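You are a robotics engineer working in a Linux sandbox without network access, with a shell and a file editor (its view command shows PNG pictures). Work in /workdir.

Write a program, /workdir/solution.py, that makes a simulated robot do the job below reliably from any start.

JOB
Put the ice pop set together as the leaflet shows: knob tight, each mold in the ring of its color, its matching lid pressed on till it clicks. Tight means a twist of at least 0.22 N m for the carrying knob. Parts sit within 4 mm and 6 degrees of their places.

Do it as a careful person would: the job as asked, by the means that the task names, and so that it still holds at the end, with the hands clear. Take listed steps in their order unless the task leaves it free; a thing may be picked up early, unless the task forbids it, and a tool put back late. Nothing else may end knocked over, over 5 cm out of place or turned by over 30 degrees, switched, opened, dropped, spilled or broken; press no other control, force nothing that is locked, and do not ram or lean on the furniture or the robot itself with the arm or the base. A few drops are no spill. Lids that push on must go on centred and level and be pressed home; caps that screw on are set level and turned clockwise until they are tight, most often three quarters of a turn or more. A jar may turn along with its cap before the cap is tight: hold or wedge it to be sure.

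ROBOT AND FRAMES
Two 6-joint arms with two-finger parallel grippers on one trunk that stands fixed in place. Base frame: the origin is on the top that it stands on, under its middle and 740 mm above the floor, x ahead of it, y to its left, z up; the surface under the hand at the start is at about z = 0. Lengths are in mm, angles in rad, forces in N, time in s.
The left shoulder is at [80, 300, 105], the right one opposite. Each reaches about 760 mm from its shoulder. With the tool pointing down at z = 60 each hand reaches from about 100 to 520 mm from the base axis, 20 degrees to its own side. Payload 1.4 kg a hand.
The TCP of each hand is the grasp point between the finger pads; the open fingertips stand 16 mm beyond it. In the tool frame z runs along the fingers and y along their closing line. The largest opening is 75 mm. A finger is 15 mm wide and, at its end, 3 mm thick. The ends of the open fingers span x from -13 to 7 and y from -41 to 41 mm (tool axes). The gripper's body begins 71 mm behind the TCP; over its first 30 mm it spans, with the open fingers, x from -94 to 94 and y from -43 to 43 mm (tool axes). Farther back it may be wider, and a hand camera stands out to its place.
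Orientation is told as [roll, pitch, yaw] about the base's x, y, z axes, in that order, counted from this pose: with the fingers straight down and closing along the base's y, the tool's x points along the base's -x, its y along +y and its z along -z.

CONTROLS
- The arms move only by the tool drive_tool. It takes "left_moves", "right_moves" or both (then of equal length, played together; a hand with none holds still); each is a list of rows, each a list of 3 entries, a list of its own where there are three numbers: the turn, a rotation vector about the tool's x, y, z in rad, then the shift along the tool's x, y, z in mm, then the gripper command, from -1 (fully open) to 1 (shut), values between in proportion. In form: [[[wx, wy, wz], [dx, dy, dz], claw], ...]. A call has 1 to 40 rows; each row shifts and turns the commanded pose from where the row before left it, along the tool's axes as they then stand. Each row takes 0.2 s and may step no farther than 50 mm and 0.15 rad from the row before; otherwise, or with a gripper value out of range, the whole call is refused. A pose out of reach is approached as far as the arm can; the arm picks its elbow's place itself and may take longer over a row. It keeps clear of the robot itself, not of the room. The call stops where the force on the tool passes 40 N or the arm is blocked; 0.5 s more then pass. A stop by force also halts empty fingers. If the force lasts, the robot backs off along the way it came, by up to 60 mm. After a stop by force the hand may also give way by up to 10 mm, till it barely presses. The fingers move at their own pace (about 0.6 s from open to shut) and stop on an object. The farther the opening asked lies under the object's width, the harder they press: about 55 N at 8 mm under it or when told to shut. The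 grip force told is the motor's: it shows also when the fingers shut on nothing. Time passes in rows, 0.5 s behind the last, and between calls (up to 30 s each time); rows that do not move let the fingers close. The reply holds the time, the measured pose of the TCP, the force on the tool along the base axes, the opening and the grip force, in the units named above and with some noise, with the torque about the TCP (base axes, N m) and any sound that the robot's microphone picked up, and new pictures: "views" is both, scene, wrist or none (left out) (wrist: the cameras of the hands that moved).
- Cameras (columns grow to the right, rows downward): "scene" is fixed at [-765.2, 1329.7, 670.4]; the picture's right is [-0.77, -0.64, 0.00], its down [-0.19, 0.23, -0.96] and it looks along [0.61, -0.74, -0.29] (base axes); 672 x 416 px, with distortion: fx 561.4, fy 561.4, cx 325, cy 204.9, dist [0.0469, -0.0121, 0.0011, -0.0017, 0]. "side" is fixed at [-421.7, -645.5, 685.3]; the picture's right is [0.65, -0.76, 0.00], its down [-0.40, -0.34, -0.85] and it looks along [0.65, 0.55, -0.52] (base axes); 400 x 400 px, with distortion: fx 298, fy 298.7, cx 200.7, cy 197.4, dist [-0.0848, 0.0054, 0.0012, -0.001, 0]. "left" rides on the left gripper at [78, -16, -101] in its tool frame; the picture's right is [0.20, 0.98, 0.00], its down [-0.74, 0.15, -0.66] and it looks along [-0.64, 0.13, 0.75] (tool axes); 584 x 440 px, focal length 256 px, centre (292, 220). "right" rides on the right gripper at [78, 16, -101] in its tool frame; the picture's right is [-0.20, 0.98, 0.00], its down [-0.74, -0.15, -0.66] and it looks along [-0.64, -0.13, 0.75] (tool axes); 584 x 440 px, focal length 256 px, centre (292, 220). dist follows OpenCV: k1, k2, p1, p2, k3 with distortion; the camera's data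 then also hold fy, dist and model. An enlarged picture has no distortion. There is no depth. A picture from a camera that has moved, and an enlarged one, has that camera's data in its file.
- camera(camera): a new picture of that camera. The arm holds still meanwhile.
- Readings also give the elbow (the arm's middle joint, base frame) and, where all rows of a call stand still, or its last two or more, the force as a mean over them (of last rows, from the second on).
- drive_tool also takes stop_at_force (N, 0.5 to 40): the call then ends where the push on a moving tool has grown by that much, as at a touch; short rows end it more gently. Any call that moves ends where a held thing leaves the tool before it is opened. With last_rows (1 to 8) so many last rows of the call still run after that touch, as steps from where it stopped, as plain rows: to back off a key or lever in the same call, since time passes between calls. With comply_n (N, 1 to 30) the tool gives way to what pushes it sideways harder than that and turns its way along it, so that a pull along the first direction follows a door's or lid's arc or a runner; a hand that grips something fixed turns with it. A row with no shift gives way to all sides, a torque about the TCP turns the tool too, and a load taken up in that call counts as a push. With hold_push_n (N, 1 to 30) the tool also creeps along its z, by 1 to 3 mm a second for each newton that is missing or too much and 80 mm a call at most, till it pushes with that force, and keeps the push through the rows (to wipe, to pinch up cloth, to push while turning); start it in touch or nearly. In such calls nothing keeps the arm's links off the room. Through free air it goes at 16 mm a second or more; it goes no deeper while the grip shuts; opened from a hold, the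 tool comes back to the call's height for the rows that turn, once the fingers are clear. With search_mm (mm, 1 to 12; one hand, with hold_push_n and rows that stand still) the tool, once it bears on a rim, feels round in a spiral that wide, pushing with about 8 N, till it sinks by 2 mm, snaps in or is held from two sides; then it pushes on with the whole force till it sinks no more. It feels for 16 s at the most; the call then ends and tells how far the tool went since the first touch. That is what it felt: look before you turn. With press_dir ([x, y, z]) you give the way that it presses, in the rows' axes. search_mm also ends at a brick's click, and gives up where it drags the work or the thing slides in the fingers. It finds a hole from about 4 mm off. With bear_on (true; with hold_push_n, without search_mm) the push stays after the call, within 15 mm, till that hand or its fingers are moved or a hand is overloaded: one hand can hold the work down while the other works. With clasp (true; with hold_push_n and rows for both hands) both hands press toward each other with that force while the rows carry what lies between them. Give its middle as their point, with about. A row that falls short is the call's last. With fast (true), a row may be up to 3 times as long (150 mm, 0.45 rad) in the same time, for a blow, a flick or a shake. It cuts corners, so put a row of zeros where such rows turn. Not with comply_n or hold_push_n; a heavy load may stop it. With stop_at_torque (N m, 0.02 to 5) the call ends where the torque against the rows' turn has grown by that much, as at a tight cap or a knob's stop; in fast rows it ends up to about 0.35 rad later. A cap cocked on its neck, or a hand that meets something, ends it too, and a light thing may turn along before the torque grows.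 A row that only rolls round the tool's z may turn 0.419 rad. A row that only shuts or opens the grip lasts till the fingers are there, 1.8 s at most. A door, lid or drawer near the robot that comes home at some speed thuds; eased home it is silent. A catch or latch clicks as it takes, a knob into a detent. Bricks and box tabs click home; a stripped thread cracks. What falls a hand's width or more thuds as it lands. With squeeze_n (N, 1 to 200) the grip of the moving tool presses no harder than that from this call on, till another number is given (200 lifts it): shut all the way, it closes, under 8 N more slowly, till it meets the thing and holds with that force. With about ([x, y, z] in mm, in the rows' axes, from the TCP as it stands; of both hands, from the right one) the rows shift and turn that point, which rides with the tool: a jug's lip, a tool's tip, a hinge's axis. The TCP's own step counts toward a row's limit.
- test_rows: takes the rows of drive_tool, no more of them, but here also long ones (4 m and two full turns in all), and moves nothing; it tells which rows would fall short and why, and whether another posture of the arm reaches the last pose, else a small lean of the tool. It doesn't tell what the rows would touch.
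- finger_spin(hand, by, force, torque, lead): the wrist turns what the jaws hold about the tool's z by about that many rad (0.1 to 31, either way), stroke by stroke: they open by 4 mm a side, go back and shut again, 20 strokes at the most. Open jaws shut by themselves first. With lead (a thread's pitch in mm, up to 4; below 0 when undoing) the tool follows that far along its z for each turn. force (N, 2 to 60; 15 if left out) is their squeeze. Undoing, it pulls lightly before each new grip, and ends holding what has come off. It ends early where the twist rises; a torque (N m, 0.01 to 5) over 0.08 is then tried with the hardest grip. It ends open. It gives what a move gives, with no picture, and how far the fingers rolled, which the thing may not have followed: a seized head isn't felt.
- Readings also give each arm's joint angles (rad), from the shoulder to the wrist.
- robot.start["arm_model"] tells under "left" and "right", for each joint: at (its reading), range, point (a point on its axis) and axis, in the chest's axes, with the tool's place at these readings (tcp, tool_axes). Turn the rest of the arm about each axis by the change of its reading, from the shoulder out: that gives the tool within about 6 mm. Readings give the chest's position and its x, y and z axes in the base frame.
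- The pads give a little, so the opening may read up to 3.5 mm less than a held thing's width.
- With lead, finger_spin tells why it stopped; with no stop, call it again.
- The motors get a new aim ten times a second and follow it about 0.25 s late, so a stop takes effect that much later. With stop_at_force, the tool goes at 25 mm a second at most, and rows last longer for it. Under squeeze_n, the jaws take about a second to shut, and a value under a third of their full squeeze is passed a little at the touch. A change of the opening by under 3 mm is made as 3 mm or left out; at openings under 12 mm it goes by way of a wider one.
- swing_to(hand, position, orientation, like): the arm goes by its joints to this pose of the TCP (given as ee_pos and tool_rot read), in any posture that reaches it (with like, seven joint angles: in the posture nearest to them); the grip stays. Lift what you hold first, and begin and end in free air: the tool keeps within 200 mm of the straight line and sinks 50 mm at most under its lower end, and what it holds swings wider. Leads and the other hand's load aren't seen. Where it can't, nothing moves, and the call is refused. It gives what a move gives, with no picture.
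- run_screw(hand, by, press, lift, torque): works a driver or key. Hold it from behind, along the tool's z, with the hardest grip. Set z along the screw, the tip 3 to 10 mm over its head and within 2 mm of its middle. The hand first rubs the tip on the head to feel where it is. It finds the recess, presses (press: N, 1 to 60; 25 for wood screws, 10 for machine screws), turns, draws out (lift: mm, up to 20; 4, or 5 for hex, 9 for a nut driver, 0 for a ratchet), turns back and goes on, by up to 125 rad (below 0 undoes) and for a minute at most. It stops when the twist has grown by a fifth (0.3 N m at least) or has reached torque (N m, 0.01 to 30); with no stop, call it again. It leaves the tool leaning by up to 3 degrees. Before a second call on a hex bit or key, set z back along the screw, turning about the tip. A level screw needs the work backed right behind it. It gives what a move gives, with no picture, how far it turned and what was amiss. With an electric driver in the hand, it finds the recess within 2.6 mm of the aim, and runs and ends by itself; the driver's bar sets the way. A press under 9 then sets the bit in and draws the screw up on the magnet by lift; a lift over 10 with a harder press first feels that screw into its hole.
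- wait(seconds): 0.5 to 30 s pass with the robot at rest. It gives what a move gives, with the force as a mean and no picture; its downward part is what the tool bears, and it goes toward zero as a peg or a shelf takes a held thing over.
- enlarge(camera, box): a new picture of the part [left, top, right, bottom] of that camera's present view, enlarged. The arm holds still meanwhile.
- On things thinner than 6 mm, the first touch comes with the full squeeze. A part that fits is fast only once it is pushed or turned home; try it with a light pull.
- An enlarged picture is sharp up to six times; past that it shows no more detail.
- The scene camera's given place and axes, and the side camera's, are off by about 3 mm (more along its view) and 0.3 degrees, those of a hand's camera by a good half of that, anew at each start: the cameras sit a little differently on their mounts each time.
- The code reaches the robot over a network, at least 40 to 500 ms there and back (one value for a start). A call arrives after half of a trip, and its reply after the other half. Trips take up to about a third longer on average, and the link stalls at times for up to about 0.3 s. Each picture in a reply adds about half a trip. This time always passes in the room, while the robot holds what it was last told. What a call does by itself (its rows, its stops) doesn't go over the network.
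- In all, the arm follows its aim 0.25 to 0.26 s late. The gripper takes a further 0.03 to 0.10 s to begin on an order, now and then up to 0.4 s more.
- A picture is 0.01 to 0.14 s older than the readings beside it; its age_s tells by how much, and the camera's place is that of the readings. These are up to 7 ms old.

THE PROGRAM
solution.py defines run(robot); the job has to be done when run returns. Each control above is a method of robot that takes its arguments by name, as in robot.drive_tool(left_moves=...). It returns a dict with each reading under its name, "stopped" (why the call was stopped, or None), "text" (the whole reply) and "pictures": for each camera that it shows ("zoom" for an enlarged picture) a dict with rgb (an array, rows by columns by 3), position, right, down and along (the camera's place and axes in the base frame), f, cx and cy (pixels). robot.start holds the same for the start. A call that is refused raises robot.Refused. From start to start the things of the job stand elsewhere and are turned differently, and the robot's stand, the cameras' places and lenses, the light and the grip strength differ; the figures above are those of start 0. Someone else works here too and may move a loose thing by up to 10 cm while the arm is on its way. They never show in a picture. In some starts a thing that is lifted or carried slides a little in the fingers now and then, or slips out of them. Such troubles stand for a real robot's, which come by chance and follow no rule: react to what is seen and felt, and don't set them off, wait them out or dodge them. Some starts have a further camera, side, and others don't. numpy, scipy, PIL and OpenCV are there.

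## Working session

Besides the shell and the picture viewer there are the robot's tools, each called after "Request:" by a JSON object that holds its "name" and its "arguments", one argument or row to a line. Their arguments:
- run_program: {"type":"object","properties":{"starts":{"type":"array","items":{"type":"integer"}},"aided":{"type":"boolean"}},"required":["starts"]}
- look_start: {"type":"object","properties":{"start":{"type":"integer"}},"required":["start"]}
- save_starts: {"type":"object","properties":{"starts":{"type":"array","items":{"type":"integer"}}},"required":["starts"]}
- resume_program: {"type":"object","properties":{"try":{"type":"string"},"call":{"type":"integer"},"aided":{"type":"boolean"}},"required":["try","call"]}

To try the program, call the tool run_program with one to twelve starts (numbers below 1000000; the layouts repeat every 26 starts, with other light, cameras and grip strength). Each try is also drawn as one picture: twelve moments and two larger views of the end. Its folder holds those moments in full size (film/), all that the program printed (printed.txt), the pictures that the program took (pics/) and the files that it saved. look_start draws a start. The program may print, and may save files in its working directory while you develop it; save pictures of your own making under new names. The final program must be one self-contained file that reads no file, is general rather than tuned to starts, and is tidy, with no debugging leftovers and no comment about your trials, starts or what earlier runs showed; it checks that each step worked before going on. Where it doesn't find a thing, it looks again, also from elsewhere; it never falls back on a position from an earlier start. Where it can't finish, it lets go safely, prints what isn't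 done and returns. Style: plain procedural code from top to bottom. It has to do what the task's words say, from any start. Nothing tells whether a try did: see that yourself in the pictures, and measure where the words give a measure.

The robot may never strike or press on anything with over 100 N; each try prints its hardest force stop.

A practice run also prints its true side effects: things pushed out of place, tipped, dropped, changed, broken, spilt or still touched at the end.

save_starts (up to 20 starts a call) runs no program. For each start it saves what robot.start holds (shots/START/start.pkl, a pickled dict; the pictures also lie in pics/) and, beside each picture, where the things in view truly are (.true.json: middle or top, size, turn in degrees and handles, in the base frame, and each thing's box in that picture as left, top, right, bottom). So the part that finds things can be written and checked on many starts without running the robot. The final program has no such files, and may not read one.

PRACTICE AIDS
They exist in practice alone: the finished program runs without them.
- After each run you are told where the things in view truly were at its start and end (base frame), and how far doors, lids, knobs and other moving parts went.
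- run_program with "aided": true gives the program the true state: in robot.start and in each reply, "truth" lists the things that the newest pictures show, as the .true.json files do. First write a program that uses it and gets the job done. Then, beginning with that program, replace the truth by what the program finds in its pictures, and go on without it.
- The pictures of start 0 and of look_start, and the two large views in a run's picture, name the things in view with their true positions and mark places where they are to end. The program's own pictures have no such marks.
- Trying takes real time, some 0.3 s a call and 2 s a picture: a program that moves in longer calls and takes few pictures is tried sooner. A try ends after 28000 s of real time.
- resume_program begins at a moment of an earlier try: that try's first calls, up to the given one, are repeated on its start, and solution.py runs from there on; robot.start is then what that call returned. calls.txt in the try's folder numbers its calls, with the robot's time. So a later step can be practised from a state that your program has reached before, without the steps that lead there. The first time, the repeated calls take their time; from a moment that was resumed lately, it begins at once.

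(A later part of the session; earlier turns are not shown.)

```bash
cd /workdir && ls && wc -l src/*.py && cat src/p1_geometry.py src/p2_shapes.py
```

```text
dev
pics
plotlay.py
runs
shots
showtruth.py
solution.py
src
start0
v
  265 src/p1_geometry.py
  145 src/p2_shapes.py
  172 src/p3_motion.py
  304 src/p4_vision.py
  295 src/p5_planning.py
  119 src/p6_handling.py
 1300 total
"""Puts the ice pop set together: carrier, knob, molds and lids, in the leaflet's order.

Lengths are in mm, angles in rad. Poses are 4 x 4 matrices in the base frame; the z axis of
a part is its own axis, pointing up once the part is in its place.
"""
import cv2
import numpy as np
from scipy.spatial.transform import Rotation

HANDS = ('left', 'right')
COLORS = ('red', 'orange', 'yellow', 'green', 'blue', 'purple')
UP = np.array([0.0, 0.0, 1.0])

world = {}  # the robot, its newest readings and the filter that calibrates the arms
arms = {}  # by hand: command, grip, load, friction
things = {}  # by name: kind, shape, pose and the way it rests


# ---------------------------------------------------------------- poses

def unit(v):
    v = np.asarray(v, float)
    return v / (np.linalg.norm(v, axis=-1, keepdims=True) + 1e-12)


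def shift(x, y=None, z=None):
    """Pure shift by a vector or by three numbers; arrays give arrays of poses."""
    v = np.asarray(x, float) if y is None else np.stack(np.broadcast_arrays(x, y, z), -1)
    T = np.tile(np.eye(4), v.shape[:-1] + (1, 1))
    T[..., :3, 3] = v
    return T


def turn(axis, angle):
    """Pure turn about 'x', 'y' or 'z'; an array of angles gives an array of poses."""
    i, j = {'x': (1, 2), 'y': (2, 0), 'z': (0, 1)}[axis]
    T = np.tile(np.eye(4), np.shape(angle) + (1, 1))
    T[..., i, i] = T[..., j, j] = np.cos(angle)
    T[..., j, i] = np.sin(angle)
    T[..., i, j] = -np.sin(angle)
    return T


def inverse(T):
    return np.linalg.inv(T)


def pose_of(rotation, position):
    T = shift(position)
    T[:3, :3] = rotation.as_matrix()
    return T


def apply(T, points):
    """Points (n x 3) carried by one pose or by each of several."""
    return np.asarray(points, float) @ np.swapaxes(T[..., :3, :3], -1, -2) + T[..., None, :3, 3]


def nudge(T, step):
    """The pose shifted by step[:3] and turned about its own origin by step[3:], in base axes."""
    out = T.copy()
    out[..., :3, :3] = cv2.Rodrigues(np.array(step[3:], float))[0] @ T[..., :3, :3]
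    out[..., :3, 3] += step[:3]
    return out


def gap(T, to):
    """The nudge that takes one pose to another."""
    return np.r_[to[:3, 3] - T[:3, 3], Rotation.from_matrix(to[:3, :3] @ T[:3, :3].T).as_rotvec()]


def angle_between(u, v):
    return np.arccos(np.clip(unit(u) @ unit(v), -1, 1))


def aligned(T, axis):
    """The pose turned the shortest way about its origin till its z lies along the axis."""
    about = np.cross(T[:3, 2], axis) + 1e-9 * T[:3, 0]
    return nudge(T, np.r_[0, 0, 0, unit(about) * angle_between(T[:3, 2], axis)])


def azimuth(v):
    return np.arctan2(v[..., 1], v[..., 0])


def grid(*axes):
    """All combinations of the given values, as one flat array for each."""
    return [a.ravel() for a in np.meshgrid(*axes, indexing='ij')]


# ---------------------------------------------------------------- the arms

DOWN = np.diag([-1.0, 1.0, -1.0, 1.0])  # the tool at zero roll, pitch and yaw
SHOULDER, UPPER_ARM, FOREARM, WRIST, TOOL = 20.0, 264.0, (245.0, 60.0), 74.0, (44.0, 0.0, 166.3)
LOWER = np.array([-2.58, -1.536, 0.45, -1.536, -1.536, -2.059])
UPPER = np.array([2.58, 2.059, 3.054, 1.536, 1.536, 2.059])
STIFFNESS = np.array([80.0, 80, 80, 10, 10, 10])  # N m per rad


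def chain(q):
    """Frames of the six joints and of the tool, from the foot of the arm, for joint angles q."""
    q = np.asarray(q, float)
    frames = [turn('z', q[..., 0])]
    frames.append(frames[-1] @ shift(SHOULDER, 0, 0) @ turn('y', q[..., 1]))
    frames.append(frames[-1] @ shift(0, 0, UPPER_ARM) @ turn('y', q[..., 2] - np.pi / 2))
    frames.append(frames[-1] @ shift(FOREARM[0], 0, FOREARM[1]) @ turn('y', q[..., 3] - np.pi / 2))
    frames.append(frames[-1] @ shift(0, 0, -WRIST) @ turn('x', q[..., 4]))
    frames.append(frames[-1] @ turn('z', q[..., 5]))
    frames.append(frames[-1] @ DOWN @ shift(TOOL))
    return np.stack(frames, -3)


def joint_axes(frames):
    return np.stack([frames[..., j, :3, k] for j, k in enumerate((2, 1, 1, 1, 0, 2))], -2)


def solve(T):
    """Joint angles for tool poses given from the foot of the arm; see slack for their reach."""
    wrist = (T @ shift(-np.array(TOOL)))[..., :3, 3]
    yaw = azimuth(wrist)
    M = turn('z', -yaw) @ T @ DOWN
    pitch = np.arctan2(M[..., 0, 2], M[..., 2, 2])
    r = np.hypot(wrist[..., 0], wrist[..., 1]) - SHOULDER + WRIST * np.sin(pitch)
    z = wrist[..., 2] + WRIST * np.cos(pitch)
    d = np.hypot(r, z)
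    cosine = (UPPER_ARM ** 2 + d * d - np.dot(FOREARM, FOREARM)) / (2 * UPPER_ARM * d)
    lean = np.arctan2(r, z) - np.arccos(np.clip(cosine, -1, 1))
    fore = np.arctan2(UPPER_ARM * np.cos(lean) - z, r - UPPER_ARM * np.sin(lean))
    fore = fore + np.arctan2(FOREARM[1], FOREARM[0])
    return np.stack([yaw, lean, fore - lean + np.pi / 2, pitch - fore + np.pi / 2,
                     np.arcsin(np.clip(-M[..., 1, 2], -1, 1)),
                     np.arctan2(M[..., 1, 0], M[..., 1, 1])], -1)


def weight_torques(frames):
    """Torque (N m) of the arm's own weight about each joint."""
    at = frames[..., :3, 3]
    roll = at[..., 5, :] + 70 * frames[..., 6, :3, 2] + 10 * frames[..., 6, :3, 0]
    middles = [(at[..., j, :] + at[..., j + 1, :]) / 2 for j in (1, 2, 3)] + [at[..., 4, :], roll]
    axes = joint_axes(frames)
    torque = np.zeros(axes.shape[:-1])
    for last, (kg, middle) in enumerate(zip((1.47, 0.98, 0.47, 0.4, 0.7), middles), 2):
        lever = middle[..., None, :] - at[..., :last, :]
        torque[..., :last] += 9.81e-3 * kg * np.cross(axes[..., :last, :], lever)[..., 2] * -1
    return torque


def twists(axes, points, pivot):
    """Shift of the pivot and turn (6 x n) for unit turns about the axes through the points."""
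    return np.c_[np.cross(axes, pivot - points), axes].T


# ---------------------------------------------------------------- calibration

# The readings come from the motors, so a Kalman filter learns from the pictures how each arm
# truly lies: joint offsets, give under its weight, place of its foot, place of its camera,
# and a small remainder that holds only near the present posture. The things' poses are in it too.
OFFSET, GIVE, FOOT, MOUNT, REMAINDER = (slice(6 * i, 6 * i + 6) for i in range(5))
PER_ARM = 30
ERROR_MEAN = np.r_[np.zeros(6), np.radians([0, 0.05, 0.04, 0.22, 0.85, 2.3]),
                   0, 0, -3, 0, -0.012, 0, np.zeros(12)]
ERROR_SPREAD = np.r_[np.radians([1, 1, 1.2, 2.5, 2, 1.5, 0.001, 0.05, 0.07, 0.15, 0.3, 0.8]),
                     8, 5, 4, 0.007, 0.007, 0.005, 2, 2, 2.5, 0.003, 0.003, 0.003,
                     0.6, 0.6, 0.6, 0.0025, 0.0025, 0.0025]
FIT_FLOOR = np.diag([0.3, 0.3, 0.3, 0.002, 0.002, 0.002]) ** 2


def errors(hand):
    return world['errors'][HANDS.index(hand)]


def foot(hand):
    return nudge(arms[hand]['foot'], errors(hand)[FOOT])


def joint_error(hand, q):
    return errors(hand)[OFFSET] + errors(hand)[GIVE] * weight_torques(chain(q))


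def true_frames(hand, q):
    """Where the joints and the tool truly are when the motors read q."""
    frames = foot(hand) @ chain(q + joint_error(hand, q))
    frames[..., 6, :, :] = nudge(frames[..., 6, :, :], errors(hand)[REMAINDER])
    return frames


def true_tool(hand, q=None):
    return true_frames(hand, arms[hand]['q'] if q is None else q)[..., 6, :, :]


def joints_for(hand, T):
    """Motor readings that truly put the tool at these poses."""
    q = solve(inverse(foot(hand)) @ nudge(T, -errors(hand)[REMAINDER]))
    return q - joint_error(hand, q - errors(hand)[OFFSET])


def slack(q):
    """How far the joints stay from their ends; negative where out of reach."""
    return np.minimum(q - LOWER, UPPER - q).min(-1)


def camera_pose(view):
    hand = view['hand']
    return true_tool(hand, view['q']) @ nudge(view['mount'], errors(hand)[MOUNT])


def sensitivity(view, pivot, name=None):
    """How the filter's unknowns move a thing, about the pivot, relative to the view's camera."""
    hand = view['hand']
    frames = true_frames(hand, view['q'])
    tool = frames[6]
    joints = twists(joint_axes(frames), frames[:6, :3, 3], pivot)
    blocks = [joints, joints * weight_torques(frames)]
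    for axes, point in ((np.eye(3), foot(hand)), (tool[:3, :3].T, view['pose']), (np.eye(3), tool)):
        blocks += [np.r_[axes.T, np.zeros((3, 3))], twists(axes, point[:3, 3], pivot)]
    H = np.zeros((6, len(world['spread'])))
    first = PER_ARM * HANDS.index(hand)
    H[:, first:first + PER_ARM] = -np.hstack(blocks)
    if name:
        H[:, things[name]['slot']] = np.eye(6)
    return H


def forget_remainder(hand, q):
    """The farther the arm has moved since its last picture, the less of the remainder holds."""
    keep = 0.97 * np.exp(-np.sum((q - arms[hand]['q_seen']) ** 2) / 0.3)
    arms[hand]['q_seen'] = q
    rows = PER_ARM * HANDS.index(hand) + np.arange(PER_ARM)[REMAINDER]
    P = world['spread']
    errors(hand)[REMAINDER] *= keep
    P[rows] *= keep
    P[:, rows] *= keep
    P[rows, rows] += (1 - keep ** 2) * ERROR_SPREAD[REMAINDER] ** 2


def assume(name, pose, spread):
    """Start afresh on a thing's pose, with the given standard deviations."""
    slot, P = things[name]['slot'], world['spread']
    things[name]['pose'] = pose
    P[slot] = 0
    P[:, slot] = 0
    P[slot, slot] = np.diag(np.square(spread))


def loosen(name, sideways, twist):
    """Allow that a thing has slid and turned on its support by about this much."""
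    slot = things[name]['slot']
    world['spread'][slot, slot] += np.diag([sideways, sideways, 0, 0, 0, twist]) ** 2


def learn(view, name, fit):
    """Take a fit into the filter."""
    P = world['spread']
    H = sensitivity(view, things[name]['pose'][:3, 3], name)
    gain = P @ H.T @ inverse(np.eye(6) + fit['weight'] @ (H @ P @ H.T + FIT_FLOOR))
    step = gain @ fit['pull']
    P -= gain @ fit['weight'] @ H @ P
    P[:] = (P + P.T) / 2
    world['errors'] += step[:2 * PER_ARM].reshape(2, PER_ARM)
    for thing in things.values():
        if thing['pose'] is not None:
            thing['pose'] = nudge(thing['pose'], step[thing['slot']])
    view['pose'] = camera_pose(view)


# ---------------------------------------------------------------- shapes

WOOD, WHITE, BLACK, PLAIN = 6, 7, 8, 9  # paints after the six colors; PLAIN has no outline
RING_CIRCLE = 62.0
PLATE_TOP, CARRIER_SEAT, STUD_TOP = 8.0, 52.0, 89.0
MOLD_HEIGHT, LID_SHOULDER = 95.0, 57.0

# The two things with corners, as their lowest and highest corner.
BOXES = {'holder': np.array([(-62, -105, 0), (62, 105, 58)], float),
         'leaflet': np.array([(0, -210, 0), (3, 210, 305)], float)}

# Room that a round thing takes, as drums (r, z0, z1) about its axis.
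DRUMS = {'stand': [(90, 0, 15), (18, 0, 69), (4, 0, STUD_TOP)],
         'carrier': [(87, 0, 5), (19, 0, 18)],
         'knob': [(18, 0, 4), (13.7, 0, 60)],
         'mold': [(16.3, 0, 35), (18, 35, 65), (19.5, 65, MOLD_HEIGHT)],
         'lid': [(3.7, 0, 50), (16.6, 50, 57), (23.8, 57, 60.3), (8, 60, 96)]}

# Ways to rest: height of the origin, tilt of the axis and the turns worth trying (degrees).
ROUND = range(0, 360, 15)
RESTS = {'stand': [(0, 0, range(0, 360, 8))],
         'holder': [(0, 0, range(0, 180, 6))],
         'leaflet': [(0, 30, range(-20, 21, 4))],
         'carrier': [(0, 0, range(0, 60, 6))],
         'knob': [(18, 94, ROUND), (0, 0, [0])],
         'mold': [(0, 0, [0]), (14.2, 86.8, ROUND)],
         'lid': [(2.6, 71.3, ROUND), (46.5, 116, ROUND), (8, 0, [0])]}

# Sections (z, x0, x1, thickness) of a finger, and the palm's corners, in tool axes.
FINGER = np.array([(16, -8, 7, 3), (0, -16, 7, 7), (-25, -34, 7, 14), (-45, -54, 7, 20),
                   (-66, -92, 7, 26)], float)
PALM = np.array([(-94, -41, -95), (3, 41, -66)], float)


def rest_pose(height, tilt, yaw):
    return turn('z', np.radians(yaw)) @ shift(0, 0, height) @ turn('y', np.radians(tilt))


def ring_place(i):
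    """Place of the ring of the i-th color on the stand."""
    return turn('z', -i * np.pi / 3) @ shift(RING_CIRCLE, 0, 0)


def circle(r, z, count=8, at=(0, 0)):
    a = np.arange(count) * 2 * np.pi / count
    return np.c_[at[0] + r * np.cos(a), at[1] + r * np.sin(a), np.full(count, float(z))]


def corners(box):
    return np.column_stack(grid(*np.transpose(box)))


def finger_corners(side, opening):
    return np.array([(x, side * (opening / 2 + y), z) for z, x0, x1, thick in FINGER
                     for x in (x0, x1) for y in (0, thick)])


def lathe(profile, paint, at=(0, 0)):
    """Faces (x, y, r0, z0, r1, z1, paint) of a profile of (r, z) points turned about an axis."""
    return [(at[0], at[1], *a, *b, paint) for a, b in zip(profile, profile[1:])]


def faces_of(kind, paint):
    faces = []
    if kind == 'stand':
        faces = lathe([(0, 0), (90, 0), (90, PLATE_TOP), (18, PLATE_TOP), (18, CARRIER_SEAT),
                       (13, CARRIER_SEAT), (12, 69), (4, 69), (4, STUD_TOP), (0, STUD_TOP)], PLAIN)
        ring = [(22.3, 0), (22.3, 6.9), (18.2, 6.9), (16.05, 4.75), (16.05, 0)]
        for i in range(6):
            faces += lathe([(r, z + PLATE_TOP) for r, z in ring], i, ring_place(i)[:2, 3])
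    elif kind == 'carrier':
        faces = lathe([(19, 4.9), (19, 18), (12.5, 18), (12.5, 0), (39, 0), (39, 4.9)], PLAIN)
        faces += lathe([(39, 4.9), (19, 4.9)], WHITE)
        for i in range(6):
            at = ring_place(i)[:2, 3]
            faces += lathe([(19.6, 4), (19.6, 0), (25.6, 0), (25.6, 5)], PLAIN, at)
            faces += lathe([(25.6, 5), (20.6, 5), (19.6, 4)], WHITE, at)
    elif kind == 'knob':
        faces = lathe([(0, 0), (18, 0), (18, 3.8), (11.8, 3.8), (11.8, 20), (13.7, 28.7),
                       (13.7, 58), (11.7, 60), (0, 60)], BLACK)
    elif kind == 'mold':
        faces = lathe([(0, 0), (13, 0), (14.25, 1.2), (19.5, MOLD_HEIGHT), (17.5, MOLD_HEIGHT),
                       (12.5, 3), (0, 3)], paint)
    elif kind == 'lid':
        faces = lathe([(0, 0), (2.2, 0), (3.7, 3), (3.7, 50)], WHITE)
        faces += lathe([(3.7, 50), (15.3, 50), (16.6, 52), (16.6, LID_SHOULDER), (22.8, LID_SHOULDER),
                        (23.8, 60.3), (6.4, 60.3), (8, 92.5), (5.9, 96), (0, 96)], paint)
    return np.array(faces, float).reshape(-1, 7)


def probes_of(kind, paint):
    """Groups (points, paint, weight) on and beside a thing, for the rough search."""
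    rings = [ring_place(i)[:2, 3] for i in range(6)]
    if kind == 'stand':
        return [group for i, at in enumerate(rings) for group in
                ((circle(19, 13, 6, at), i, 0.25), (circle(0, 10, 1, at), i, -0.12))]
    if kind == 'carrier':
        gaps = apply(turn('z', np.pi / 6), circle(72, 5, 6))
        return [(np.vstack([circle(22.6, 5, 6, at) for at in rings] + [circle(30, 5, 6)]), paint, 1),
                (np.vstack([circle(RING_CIRCLE, 5, 6), circle(97, 5, 6), gaps]), paint, -1)]
    if kind == 'holder':
        inner, outer = (np.column_stack(grid([-x, x], [-y, -y / 2, 0, y / 2, y], [54]))
                        for x, y in ((54, 97), (80, 125)))
        return [(np.vstack([inner, inner * (1, 1, 0.1)]), paint, 1), (outer, paint, -0.6)]
    if kind == 'leaflet':
        inner, outer = (np.vstack([np.column_stack(grid([0], np.linspace(-y, y, 10), [z])),
                                   np.column_stack(grid([0], [-y, y], [40, 80, 130, 200]))])
                        for y, z in ((197, 14), (228, -16)))
        return [(inner, paint, 1), (outer, paint, -1)]
    if kind == 'knob':
        return [(np.vstack([circle(14, 2, 6), circle(9, 28, 6), circle(10, 55, 6)]), paint, 1),
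                (np.vstack([circle(27, -4), circle(24, 30), circle(22, 68)]), paint, -1)]
    if kind == 'mold':
        return [(np.vstack([circle(11, 4, 6), circle(13, 48, 6), circle(16, 91, 6)]), paint, 1),
                (np.vstack([circle(24, 0, 6), circle(30, 98, 6)]), paint, -0.4)]
    stick = np.array([(0, 0, z) for z in (6, 16, 26)], float)
    return [(circle(20, 59), paint, 0.5), (stick + (0, 0, 65), paint, 0.4), (circle(33, 59, 6), paint, -0.3),
            (stick, WHITE, 0.25), (circle(12, 14, 4), WHITE, -0.25)]


def list_things():
    kinds = [('stand', 'stand', PLAIN), ('holder', 'holder', WOOD), ('leaflet', 'leaflet', WHITE),
             ('carrier', 'carrier', WHITE), ('knob', 'knob', BLACK)]
    kinds += [(f'{color} {kind}', kind, i) for kind in ('mold', 'lid') for i, color in enumerate(COLORS)]
    for number, (name, kind, paint) in enumerate(kinds):
        first = 2 * PER_ARM + 6 * number
        things[name] = dict(kind=kind, paint=paint, faces=faces_of(kind, paint), pose=None,
                            slot=slice(first, first + 6), placed=False, votes=0)
    world['spread'] = np.diag(np.r_[ERROR_SPREAD, ERROR_SPREAD, np.ones(6 * len(things))] ** 2)


def known(*but):
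    return [name for name, thing in things.items() if thing['pose'] is not None and name not in but]


def hull_points(name, pose=None):
    """Points that span a thing, in the base frame."""
    thing = things[name]
    if thing['kind'] in BOXES:
        points = corners(BOXES[thing['kind']])
    else:
        points = np.vstack([circle(r, z) for r, *ends in DRUMS[thing['kind']] for z in ends])
    return apply(thing['pose'] if pose is None else pose, points)
```

```bash
cd /workdir && cat src/p3_motion.py src/p4_vision.py
```

```text
# ---------------------------------------------------------------- motion

WIDE = 75.0
FRICTION = np.array([5.0, 9, 11, 9, 7, 8]) * 1e-3  # how far each joint trails its command
PARKED = np.array([0, -0.55, 1.6, 1.48, 0, 0])


class Trouble(Exception):
    """A step didn't work."""


def read_pose(reply, hand):
    rotation = Rotation.from_euler('xyz', reply[f'{hand}_tool_rot'])
    return pose_of(rotation, reply[f'{hand}_ee_pos']) @ DOWN


def picture_pose(picture):
    axes = np.column_stack([picture['right'], picture['down'], picture['along']])
    return pose_of(Rotation.from_matrix(axes), picture['position'])


def carry_along(hand):
    name = arms[hand]['holds']
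    if name:
        things[name]['pose'] = true_tool(hand) @ things[name]['held']


def note(reply):
    for hand, arm in arms.items():
        arm['q'] = solve(inverse(arm['foot']) @ read_pose(reply, hand))
        carry_along(hand)
        arm['opening'] = reply[f'{hand}_opening']
        arm['force'] = np.array(reply.get(f'{hand}_mean force', reply[f'{hand}_wrist_force']), float)
    return reply


def read_tool(hand, q):
    """The tool's pose as the robot reckons it from joint angles."""
    return arms[hand]['foot'] @ chain(q)[..., 6, :, :]


def between(a, b, count):
    """Steps from a to b that start and end softly."""
    share = (1 - np.cos(np.linspace(0, np.pi, count + 1)[1:])) / 2
    return a + share[:, None] * (b - a)


def rows_through(hand, commands):
    """Rows that take the commanded pose through these joint angles."""
    arm, rows = arms[hand], []
    T = read_tool(hand, arm['command'])
    for goal in read_tool(hand, commands):
        whole = gap(T, goal)
        count = int(max(np.linalg.norm(whole[:3]) / 48, np.linalg.norm(whole[3:]) / 0.145)) + 1
        for _ in range(count):
            step = whole.reshape(2, 3) @ T[:3, :3] / count
            rows.append([step[1].round(6).tolist(), step[0].round(4).tolist(), arm['claw']])
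            T = nudge(T, whole / count)
    return rows


def command(hand, commands, **options):
    """Send the motors through these joint angles. Returns the last reply."""
    rows = rows_through(hand, np.array(commands))
    for first in range(0, len(rows), 40):
        moves = {f'{hand}_moves': rows[first:first + 40]}
        reply = note(world['robot'].drive_tool(**moves, **options))
        if reply['stopped']:
            arms[hand].update(command=arms[hand]['q'], adrift=True)
            return reply
    arms[hand]['command'] = commands[-1]
    return reply


def with_lead(hand, path):
    """Commands that make the joints follow a path in spite of their friction."""
    arm = arms[hand]
    lead, last, commands = arm['command'] - arm['q'], arm['q'], []
    for q in path:
        moved = np.abs(q - last) > 1e-3
        lead = np.where(moved, np.where(q > last, *arm['lead']), lead)
        last = np.where(moved, q, last)
        commands.append(np.clip(q + lead, LOWER, UPPER))
    return commands


def follow(hand, path):
    """Move along joint angles through free air, and learn the joints' friction from it."""
    arm = arms[hand]
    before = arm['q'] if len(path) < 4 else path[-4]
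    reply = command(hand, with_lead(hand, path))
    if reply['stopped']:
        raise Trouble(f'the {hand} arm was stopped: {reply["stopped"]}')
    trail = np.clip(arm['command'] - arm['q'], -0.035, 0.035)
    for lead, way in zip(arm['lead'], (1, -1)):
        ran = (path[-1] - before) * way > 2e-3
        lead[ran] += 0.5 * (trail - lead)[ran]


def steps_for(hand, a, b, pace=1.0):
    """How many rows a move between two postures takes."""
    d = gap(read_tool(hand, a), read_tool(hand, b))
    need = max(np.linalg.norm(d[:3]) / 36, np.linalg.norm(d[3:]) / 0.1, np.abs(b - a).max() / 0.1)
    return int(need / pace) + 2


def path_through(hand, postures, pace=1.0):
    """Rows' worth of joint angles from the present posture through the given ones."""
    corners = [arms[hand]['q'], *postures]
    return np.vstack([between(a, b, steps_for(hand, a, b, pace)) for a, b in zip(corners, corners[1:])])


def line_to(hand, T, speed):
    """Joint angles, row by row, that take the tool straight to a true pose at about this speed."""
    here = true_tool(hand)
    whole = gap(here, T)
    count = int(max(np.linalg.norm(whole[:3]), 150 * np.linalg.norm(whole[3:])) / (0.2 * speed)) + 2
    path = joints_for(hand, np.array([nudge(here, step) for step in between(0, whole, count)]))
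    if slack(path).min() < -0.01:
        raise Trouble(f'a pose is out of reach of the {hand} arm')
    return path


def slide(hand, T, speed=60):
    follow(hand, line_to(hand, T, speed))


def settle(hand, T, within=1.0, tries=4, point=(0, 0, 0)):
    """Correct the tool's pose till a point that it carries is this near to where it should be."""
    for tried in range(tries + 1):
        here = true_tool(hand)
        miss = (apply(T, [point]) - apply(here, [point]))[0] * (1, 1, 0.5)
        if tried == tries or (np.linalg.norm(miss) < within and np.linalg.norm(gap(here, T)[3:]) < 0.02):
            return np.linalg.norm(miss)
        slide(hand, T, 15)


def set_grip(hand, opening, **options):
    """Open or shut the fingers while the arm holds still."""
    arms[hand]['claw'] = float(np.clip(1 - 2 * opening / WIDE, -1, 1))
    return command(hand, [arms[hand]['command']], **options)


def resync(hand):
    """After a stop the command is only roughly known; a swing to the present pose sets it anew."""
    arm = arms[hand]
    q = np.clip(arm['q'], LOWER + 0.03, UPPER - 0.03)
    T = read_tool(hand, q)
    angles = Rotation.from_matrix((T @ DOWN)[:3, :3]).as_euler('xyz')
    try:
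        note(world['robot'].swing_to(hand=hand, position=T[:3, 3].tolist(), orientation=angles.tolist()))
        arm.update(command=q, adrift=False)
    except world['robot'].Refused:
        pass


def wake_up(robot):
    """Set up what is known at the start."""
    start = robot.start
    world.update(robot=robot, errors=np.tile(ERROR_MEAN, (2, 1)),
                 bounds=np.array([(0, -360, 0), (450, 360, 0)], float))
    for hand in HANDS:
        axis = np.array(start['arm_model'][hand]['point'][0]) * (1, 1, 0)
        base = shift(axis + np.round(start['chest position']))
        q = solve(inverse(base) @ read_pose(start, hand))
        mount = inverse(read_pose(start, hand)) @ picture_pose(start['pictures'][hand])
        arms[hand] = dict(foot=base, mount=mount, q_seen=q, command=q, adrift=True, claw=-1.0,
                          lead=np.array([FRICTION, -FRICTION]), holds=None, stays=PARKED)
    note(start)
    list_things()


# ---------------------------------------------------------------- pictures

# For the six colors and wood: hue and its tolerance (degrees), and the least saturation.
HUES = np.array([(0, 16, 0.3), (25, 11, 0.55), (48, 14, 0.5), (124, 40, 0.25), (216, 30, 0.3),
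                 (278, 35, 0.25), (33, 16, 0.25)], np.float32)


def view_of(hand, picture):
    """A picture with its camera's true place and a mask of what the gripper leaves free."""
    arm = arms[hand]
    arm['q'] = solve(inverse(arm['foot']) @ picture_pose(picture) @ inverse(arm['mount']))
    forget_remainder(hand, arm['q'])
    carry_along(hand)
    view = dict(hand=hand, q=arm['q'], mount=arm['mount'], image=picture['rgb'].astype(np.float32),
                f=picture['f'], centre=np.array([picture['cx'], picture['cy']]) - 0.5)
    view['pose'] = camera_pose(view)
    fingers = [finger_corners(side, arm['opening']) for side in (1, -1)]
    solids = [corners(PALM)] + [finger[k:k + 8] for finger in fingers for k in (0, 4, 8, 12)]
    hidden = silhouette(view, [apply(true_tool(hand), solid) for solid in solids], 0.016 * view['f'])
    view['free'] = hidden == 0
    return view


def photograph(hand, points=None):
    """A view from the hand's camera, enlarged round the points if there are any."""
    robot, arm = world['robot'], arms[hand]
    if points is None:
        return view_of(hand, robot.camera(camera=hand)['pictures'][hand])
    lens = robot.start['pictures'][hand]
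    size = np.array(lens['rgb'].shape[1::-1], float)
    whole = dict(pose=camera_pose(dict(arm, hand=hand)), f=lens['f'], centre=size / 2)
    uv = np.clip(project(whole, points)[0], 0, size)
    half = size / 2 * np.clip(((np.ptp(uv, axis=0) + 36) / size).max(), 0.25, 1)
    middle = np.clip((uv.min(0) + uv.max(0)) / 2, half, size - half)
    reply = robot.enlarge(camera=hand, box=np.r_[middle - half, middle + half].tolist())
    return view_of(hand, reply['pictures']['zoom'])


def project(view, points):
    """Pixels and depths of points."""
    local = apply(inverse(view['pose']), points)
    return local[..., :2] / np.maximum(local[..., 2:], 5) * view['f'] + view['centre'], local[..., 2]


def silhouette(view, solids, margin):
    """Mask of convex solids, each given by points, widened by some pixels."""
    mask = np.zeros(view['image'].shape[:2], np.uint8)
    for points in solids:
        uv, depth = project(view, points)
        if depth.min() > 5:
            hull = cv2.convexHull(np.round(uv).astype(np.int32))
            cv2.fillConvexPoly(mask, hull, 1)
            cv2.polylines(mask, [hull], True, 1, int(2 * margin) + 1)
    return mask


def in_sight(view, uv, depth):
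    height, width = view['free'].shape
    inside = (depth > 20) & (uv > 4).all(-1) & (uv < (width - 5, height - 5)).all(-1)
    column, row = np.where(inside, uv.T, 0).astype(int)
    return inside & view['free'][row, column]


def likeness(pixels, paint):
    """How much pixels look like a paint: 0 to 1 for hues, a log of brightness for white and black."""
    hue, saturation, _ = np.moveaxis(cv2.cvtColor(pixels, cv2.COLOR_RGB2HSV), -1, 0)
    wanted, tolerance, least = np.moveaxis(HUES[np.minimum(paint, WOOD)], -1, 0)
    off = np.abs((hue - wanted + 180) % 360 - 180)
    colored = np.clip(1.5 - off / tolerance, 0, 1) * np.clip((saturation - least) / 0.2, 0, 1)
    bright = 1.5 * np.log(pixels.mean(-1) + 8)
    return np.where(paint == WHITE, bright, np.where(paint == BLACK, -bright, colored))


# ---------------------------------------------------------------- fitting outlines

def cast(view, uv, name, pose):
    """Depth and paint of a thing along the rays through these pixels."""
    thing, local = things[name], inverse(pose) @ view['pose']
    origin = local[:3, 3]
    rays = np.c_[(uv - view['centre']) / view['f'], np.ones(len(uv))] @ local[:3, :3].T + 1e-9
    if thing['kind'] in BOXES:
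        ends = (BOXES[thing['kind']] - origin)[:, None] / rays
        enter, leave = ends.min(0).max(-1), ends.max(0).min(-1)
        return np.where((enter < leave) & (enter > 0), enter, np.inf), np.full(len(uv), thing['paint'])
    dx, dy, dz = rays.T[..., None]
    x, y, r0, z0, r1, z1, paint = thing['faces'].T
    ox, oy, flat = origin[0] - x, origin[1] - y, z0 == z1
    slope = (r1 - r0) / np.where(flat, 1, z1 - z0)
    r = r0 + slope * (origin[2] - z0)
    a, b = dx * dx + dy * dy - (slope * dz) ** 2, ox * dx + oy * dy - slope * dz * r
    square = b * b - a * (ox * ox + oy * oy - r * r)
    root = np.sqrt(np.abs(square))
    depth = (z0 - origin[2]) / dz
    off = np.hypot(ox + depth * dx, oy + depth * dy)
    depth = np.where(flat & ((off - r0) * (off - r1) <= 0) & (depth > 0), depth, np.inf)
    for hit in ((root - b) / a, (-root - b) / a):
        z = origin[2] + hit * dz
        valid = ~flat & (square > 0) & ((z - z0) * (z - z1) <= 0) & (hit > 0)
        depth = np.where(valid, np.minimum(depth, hit), depth)
    return depth.min(1), paint[depth.argmin(1)]


def edge_points(thing, eye, step):
    """Points, tangents and paints along every edge that may be part of a thing's outline."""
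    pieces = []
    if thing['kind'] in BOXES:
        ends = corners(BOXES[thing['kind']])
        for i, j in zip(*np.nonzero(np.triu((ends[:, None] != ends).sum(-1) == 1))):
            points = np.linspace(ends[i], ends[j], int(np.linalg.norm(ends[j] - ends[i]) / step) + 2)
            pieces.append((points[1:-1], ends[j] - ends[i], thing['paint']))
    faces = thing['faces'][thing['faces'][:, 6] != PLAIN]
    for x, y, r, z, paint in np.unique(np.r_[faces[:, [0, 1, 2, 3, 6]], faces[:, [0, 1, 4, 5, 6]]], axis=0):
        if r > 0:
            points = circle(r, z, max(8, int(2 * np.pi * r / step)), (x, y))
            pieces.append((points, np.cross(UP, points - (x, y, z)), paint))
    for x, y, r0, z0, r1, z1, paint in faces[np.abs(faces[:, 5] - faces[:, 3]) > step]:
        cosine = (r0 + (r1 - r0) / (z1 - z0) * (eye[2] - z0)) / np.hypot(eye[0] - x, eye[1] - y)
        for side in (1, -1) if abs(cosine) < 1 else ():
            a = np.arctan2(eye[1] - y, eye[0] - x) + side * np.arccos(cosine)
            low, high = (np.array([x + r * np.cos(a), y + r * np.sin(a), z]) for r, z in ((r0, z0), (r1, z1)))
            points = np.linspace(low, high, int(abs(z1 - z0) / step) + 2)
            pieces.append((points[1:-1], high - low, paint))
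    return (np.vstack([points for points, _, _ in pieces]),
            np.vstack([np.broadcast_to(along, points.shape) for points, along, _ in pieces]),
            np.concatenate([np.full(len(points), int(paint)) for points, _, paint in pieces]))


def outline(view, name, pose, others):
    """Visible points of a thing's outline, their outward normals and paints, and their share of it."""
    eye = (inverse(pose) @ view['pose'])[:3, 3]
    step = max(3 * np.linalg.norm(eye) / view['f'], np.ptp(hull_points(name, pose), axis=0).max() / 45)
    points, tangents, paints = edge_points(things[name], eye, step)
    points = apply(pose, points)
    uv, depth = project(view, points)
    along = project(view, points + 1e-3 * unit(tangents) @ pose[:3, :3].T)[0] - uv
    normals = unit(1e3 * along[:, ::-1] * (1, -1))
    aside = 0.12 * view['f'] / np.maximum(depth, 5)[:, None] * normals
    sides = [cast(view, uv + way * aside, name, pose) for way in (-1, 1)]
    on = [(paint == paints) & (np.abs(hit - depth) < 4) for hit, paint in sides]
    off = [np.isinf(hit) | ((paint != paints) & (hit > depth - 2)) for hit, paint in sides]
    normals[on[1] & off[0]] *= -1
    keep = np.flatnonzero((on[0] & off[1]) | (on[1] & off[0]))
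    whole = max(len(keep), 1)
    keep = keep[in_sight(view, uv[keep], depth[keep])]
    for other in others:
        hit, paint = cast(view, uv[keep] + 2 * normals[keep], other, things[other]['pose'])
        keep = keep[np.isinf(hit) | ((hit > depth[keep] - 1) & (paint != paints[keep]))]
    return points[keep], normals[keep], paints[keep], len(keep) / whole


def seek_edges(view, uv, normals, paints, reach):
    """How far along each normal the paint ends (pixels), and whether it does."""
    along = np.arange(-reach - 3, reach + 3.01, 0.5)
    where = (uv[:, None] + along[:, None] * normals[:, None]).astype(np.float32)
    pixels = cv2.remap(view['image'], where, None, cv2.INTER_LINEAR, borderMode=cv2.BORDER_REPLICATE)
    like = likeness(pixels, paints[:, None])
    drop = (like[:, :-12] + like[:, 2:-10] + like[:, 4:-8] - like[:, 8:-4] - like[:, 10:-2] - like[:, 12:]) / 3
    row = np.arange(len(uv))
    best = (drop * np.exp(-0.5 * (along[6:-6] / (reach + 1)) ** 2)).argmax(1)
    found = drop[row, best] > 0.3
    near = pixels[row[:, None], best[:, None] + np.arange(13)]
    profile = (near * unit(near[:, 2] - near[:, 10])[:, None]).sum(-1)
    slope = np.maximum(profile[:, :-2] - profile[:, 2:], 0)
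    peak = slope[:, 2:-2].argmax(1)
    mass = slope[row[:, None], peak[:, None] + np.arange(5)]
    mass = np.maximum(mass - 0.3 * mass[:, 2:3], 0) + 1e-6
    return along[best + peak + 3] + 0.5 * mass @ np.arange(-2, 3) / mass.sum(1), found


def overlapping(view, name, pose):
    """The known things that may hide part of this one."""
    def bounds(points):
        uv, depth = project(view, points)
        return uv.min(0) - 15, uv.max(0) + 15, depth.max()
    low, high, _ = bounds(hull_points(name, pose))
    boxes = {other: bounds(hull_points(other)) for other in known(name)}
    return [other for other, (a, b, depth) in boxes.items() if depth > 20 and (a < high).all() and (b > low).all()]


def fit_outline(view, name, start, spread):
    """Fit a thing's outline to the picture, from a pose with this covariance.

    Gives the pose, how well it fits, and what the picture says about it (weight, pull).
    """
    others, pose = overlapping(view, name, start), start
    prior = np.zeros((7, 7))
    prior[:6, :6] = inverse(spread + FIT_FLOOR)
    scale = view['f'] / np.linalg.norm(start[:3, 3] - view['pose'][:3, 3])
    prior[6, 6] = (0.25 + 0.1 * scale) ** -2  # all edges may seem a little too far out or in
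    first = float(np.clip(2 * scale * np.sqrt(np.trace(spread[:3, :3])), 5, 7 + view['f'] / 45))
    for reach in np.round([first, 0.7 * first, 0.45 * first + 1, 3, 2, 2]):
        points, normals, paints, shown = outline(view, name, pose, others)
        if len(points) < 15:
            return dict(pose=pose, good=0.0, shown=shown, count=0)
        uv, depth = project(view, points)
        miss, found = seek_edges(view, uv, normals, paints, reach)
        slant = -((uv - view['centre']) * normals).sum(1)
        push = np.c_[normals * view['f'], slant] / depth[:, None] @ view['pose'][:3, :3].T
        J = np.c_[push, np.cross(points - pose[:3, 3], push), np.ones(len(push))]
        come, step = np.r_[gap(start, pose), 0], np.zeros(7)
        for width in np.maximum(reach * np.array([0.7, 0.4, 0.25, 0.2]), 0.6):
            w = found / (1 + ((miss - J @ step) / width) ** 2) ** 2 * min(1, 60 / len(J)) / width ** 2
            weight, pull = J.T @ (J * w[:, None]), J.T @ (w * miss)
            step = np.linalg.solve(weight + prior, pull - prior @ come)
        pose = nudge(pose, step[:6])
    fits = found & (np.abs(miss - J @ step) < 0.7 + 0.15 * scale)
    pull = pull + weight @ come
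    bias = weight[:6, 6] / (weight[6, 6] + prior[6, 6])
    moved = gap(start, pose)
    return dict(pose=pose, good=fits.mean(), shown=shown, count=fits.sum(), odd=moved @ prior[:6, :6] @ moved,
                weight=weight[:6, :6] - np.outer(bias, weight[6, :6]), pull=pull[:6] - bias * pull[6])


# ---------------------------------------------------------------- finding things

CELL = 5.0
ON_TABLE = np.array([12, 12, 0.5, 0.008, 0.008, 0.25])
LEANING = np.array([12, 12, 1.5, 0.08, 0.08, 0.25])


def paint_map(view, paint):
    """Likeness to a paint all over the picture; white and black count by contrast."""
    if paint not in view.setdefault('maps', {}):
        like, free = likeness(view['image'], np.array(paint)), view['free'].astype(np.float32)
        if paint in (WHITE, BLACK):
            like = like - cv2.blur(like * free, (121, 121)) / (cv2.blur(free, (121, 121)) + 1e-3)
            like = np.clip(like, -1, 1) * (cv2.cvtColor(view['image'], cv2.COLOR_RGB2HSV)[..., 1] < 0.5)
        view['maps'][paint] = cv2.GaussianBlur((like * free).astype(np.float32), (0, 0), 1.2)
    return view['maps'][paint]


def search(view, name, low, high):
    """Resting poses between two corners of the table that look like the thing, the best first."""
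    thing, layers = things[name], {}
    probes = probes_of(thing['kind'], thing['paint'])
    pad = int(max(np.linalg.norm(points, axis=1).max() for points, _, _ in probes) / CELL) + 2
    size = ((np.array(high) - low) / CELL).astype(int) + 1
    twins = [hull_points(other) for other in known(name) if things[other]['paint'] == thing['paint'] < WOOD]
    unexplained = silhouette(view, twins, 2) == 0
    cells = np.array(grid(*(low[k] + CELL * np.arange(-pad, size[k] + pad) for k in (0, 1)))).T

    def layer(paint, level):
        if (paint, level) not in layers:
            uv = project(view, np.c_[cells, np.full(len(cells), 6.0 * level)])[0].astype(np.float32)
            layers[paint, level] = cv2.remap(paint_map(view, paint) * unexplained,
                                             uv.reshape(*(size + 2 * pad), 2), None, cv2.INTER_LINEAR)
        return layers[paint, level]

    found = []
    for height, tilt, yaws in RESTS[thing['kind']]:
        scores = np.zeros((len(yaws), *size), np.float32)
        for score, yaw in zip(scores, yaws):
            for points, paint, weight in probes:
                steps = apply(rest_pose(height, tilt, yaw), points) / (CELL, CELL, 6) + (pad, pad, 0)
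                for i, j, level in np.round(steps).astype(int).tolist():
                    score += np.float32(weight / len(points)) * layer(paint, level)[i:i + size[0], j:j + size[1]]
        for rank in range(3):
            k, i, j = np.unravel_index(scores.argmax(), scores.shape)
            pose = shift(low[0] + CELL * i, low[1] + CELL * j, 0) @ rest_pose(height, tilt, yaws[k])
            found.append((scores[k, i, j], pose))
            scores[:, max(i - 5, 0):i + 6, max(j - 5, 0):j + 7] = 0
    found.sort(key=lambda pair: -pair[0])
    return [pose for score, pose in found[:5] if score > max(0.35, 0.7 * found[0][0])]


def rest_spread(name, pose):
    """How little a resting thing's pose is known before its outline is fitted."""
    leans = things[name]['kind'] == 'leaflet' or (things[name]['kind'] == 'lid' and pose[2, 2] > 0.9)
    return LEANING if leans else ON_TABLE


def convincing(fit, least=0.7, shown=0.55):
    return fit['good'] >= least and fit['shown'] >= shown and fit['count'] >= 20 and fit['odd'] < 40


def spread_in(view, name, pose, own=None):
    """Covariance of a thing's pose relative to the camera; own is its spread if it is new."""
    H = sensitivity(view, pose[:3, 3], name if own is None else None)
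    return H @ world['spread'] @ H.T + (0 if own is None else np.diag(own ** 2))


def discover(view, name, low=(-20, -850), high=(720, 850)):
    """Look for a thing anywhere in a part of the table. True if it is found."""
    best = None
    for pose in search(view, name, low, high):
        fit = fit_outline(view, name, pose, spread_in(view, name, pose, rest_spread(name, pose)))
        if convincing(fit) and (best is None or fit['good'] > best[1]['good']):
            best = pose, fit
    if best:
        assume(name, best[0], rest_spread(name, best[0]))
        learn(view, name, best[1])
    return best is not None


def confirm(view, name, least=0.65, shown=0.3):
    """Refine a known thing's pose. True if it is there, False if not, None if it can't be told."""
    pose = things[name]['pose']
    fit = fit_outline(view, name, pose, spread_in(view, name, pose))
    if convincing(fit, least, shown):
        learn(view, name, fit)
        return True
    return False if fit['shown'] > 0.6 and fit['good'] < 0.45 else None
```

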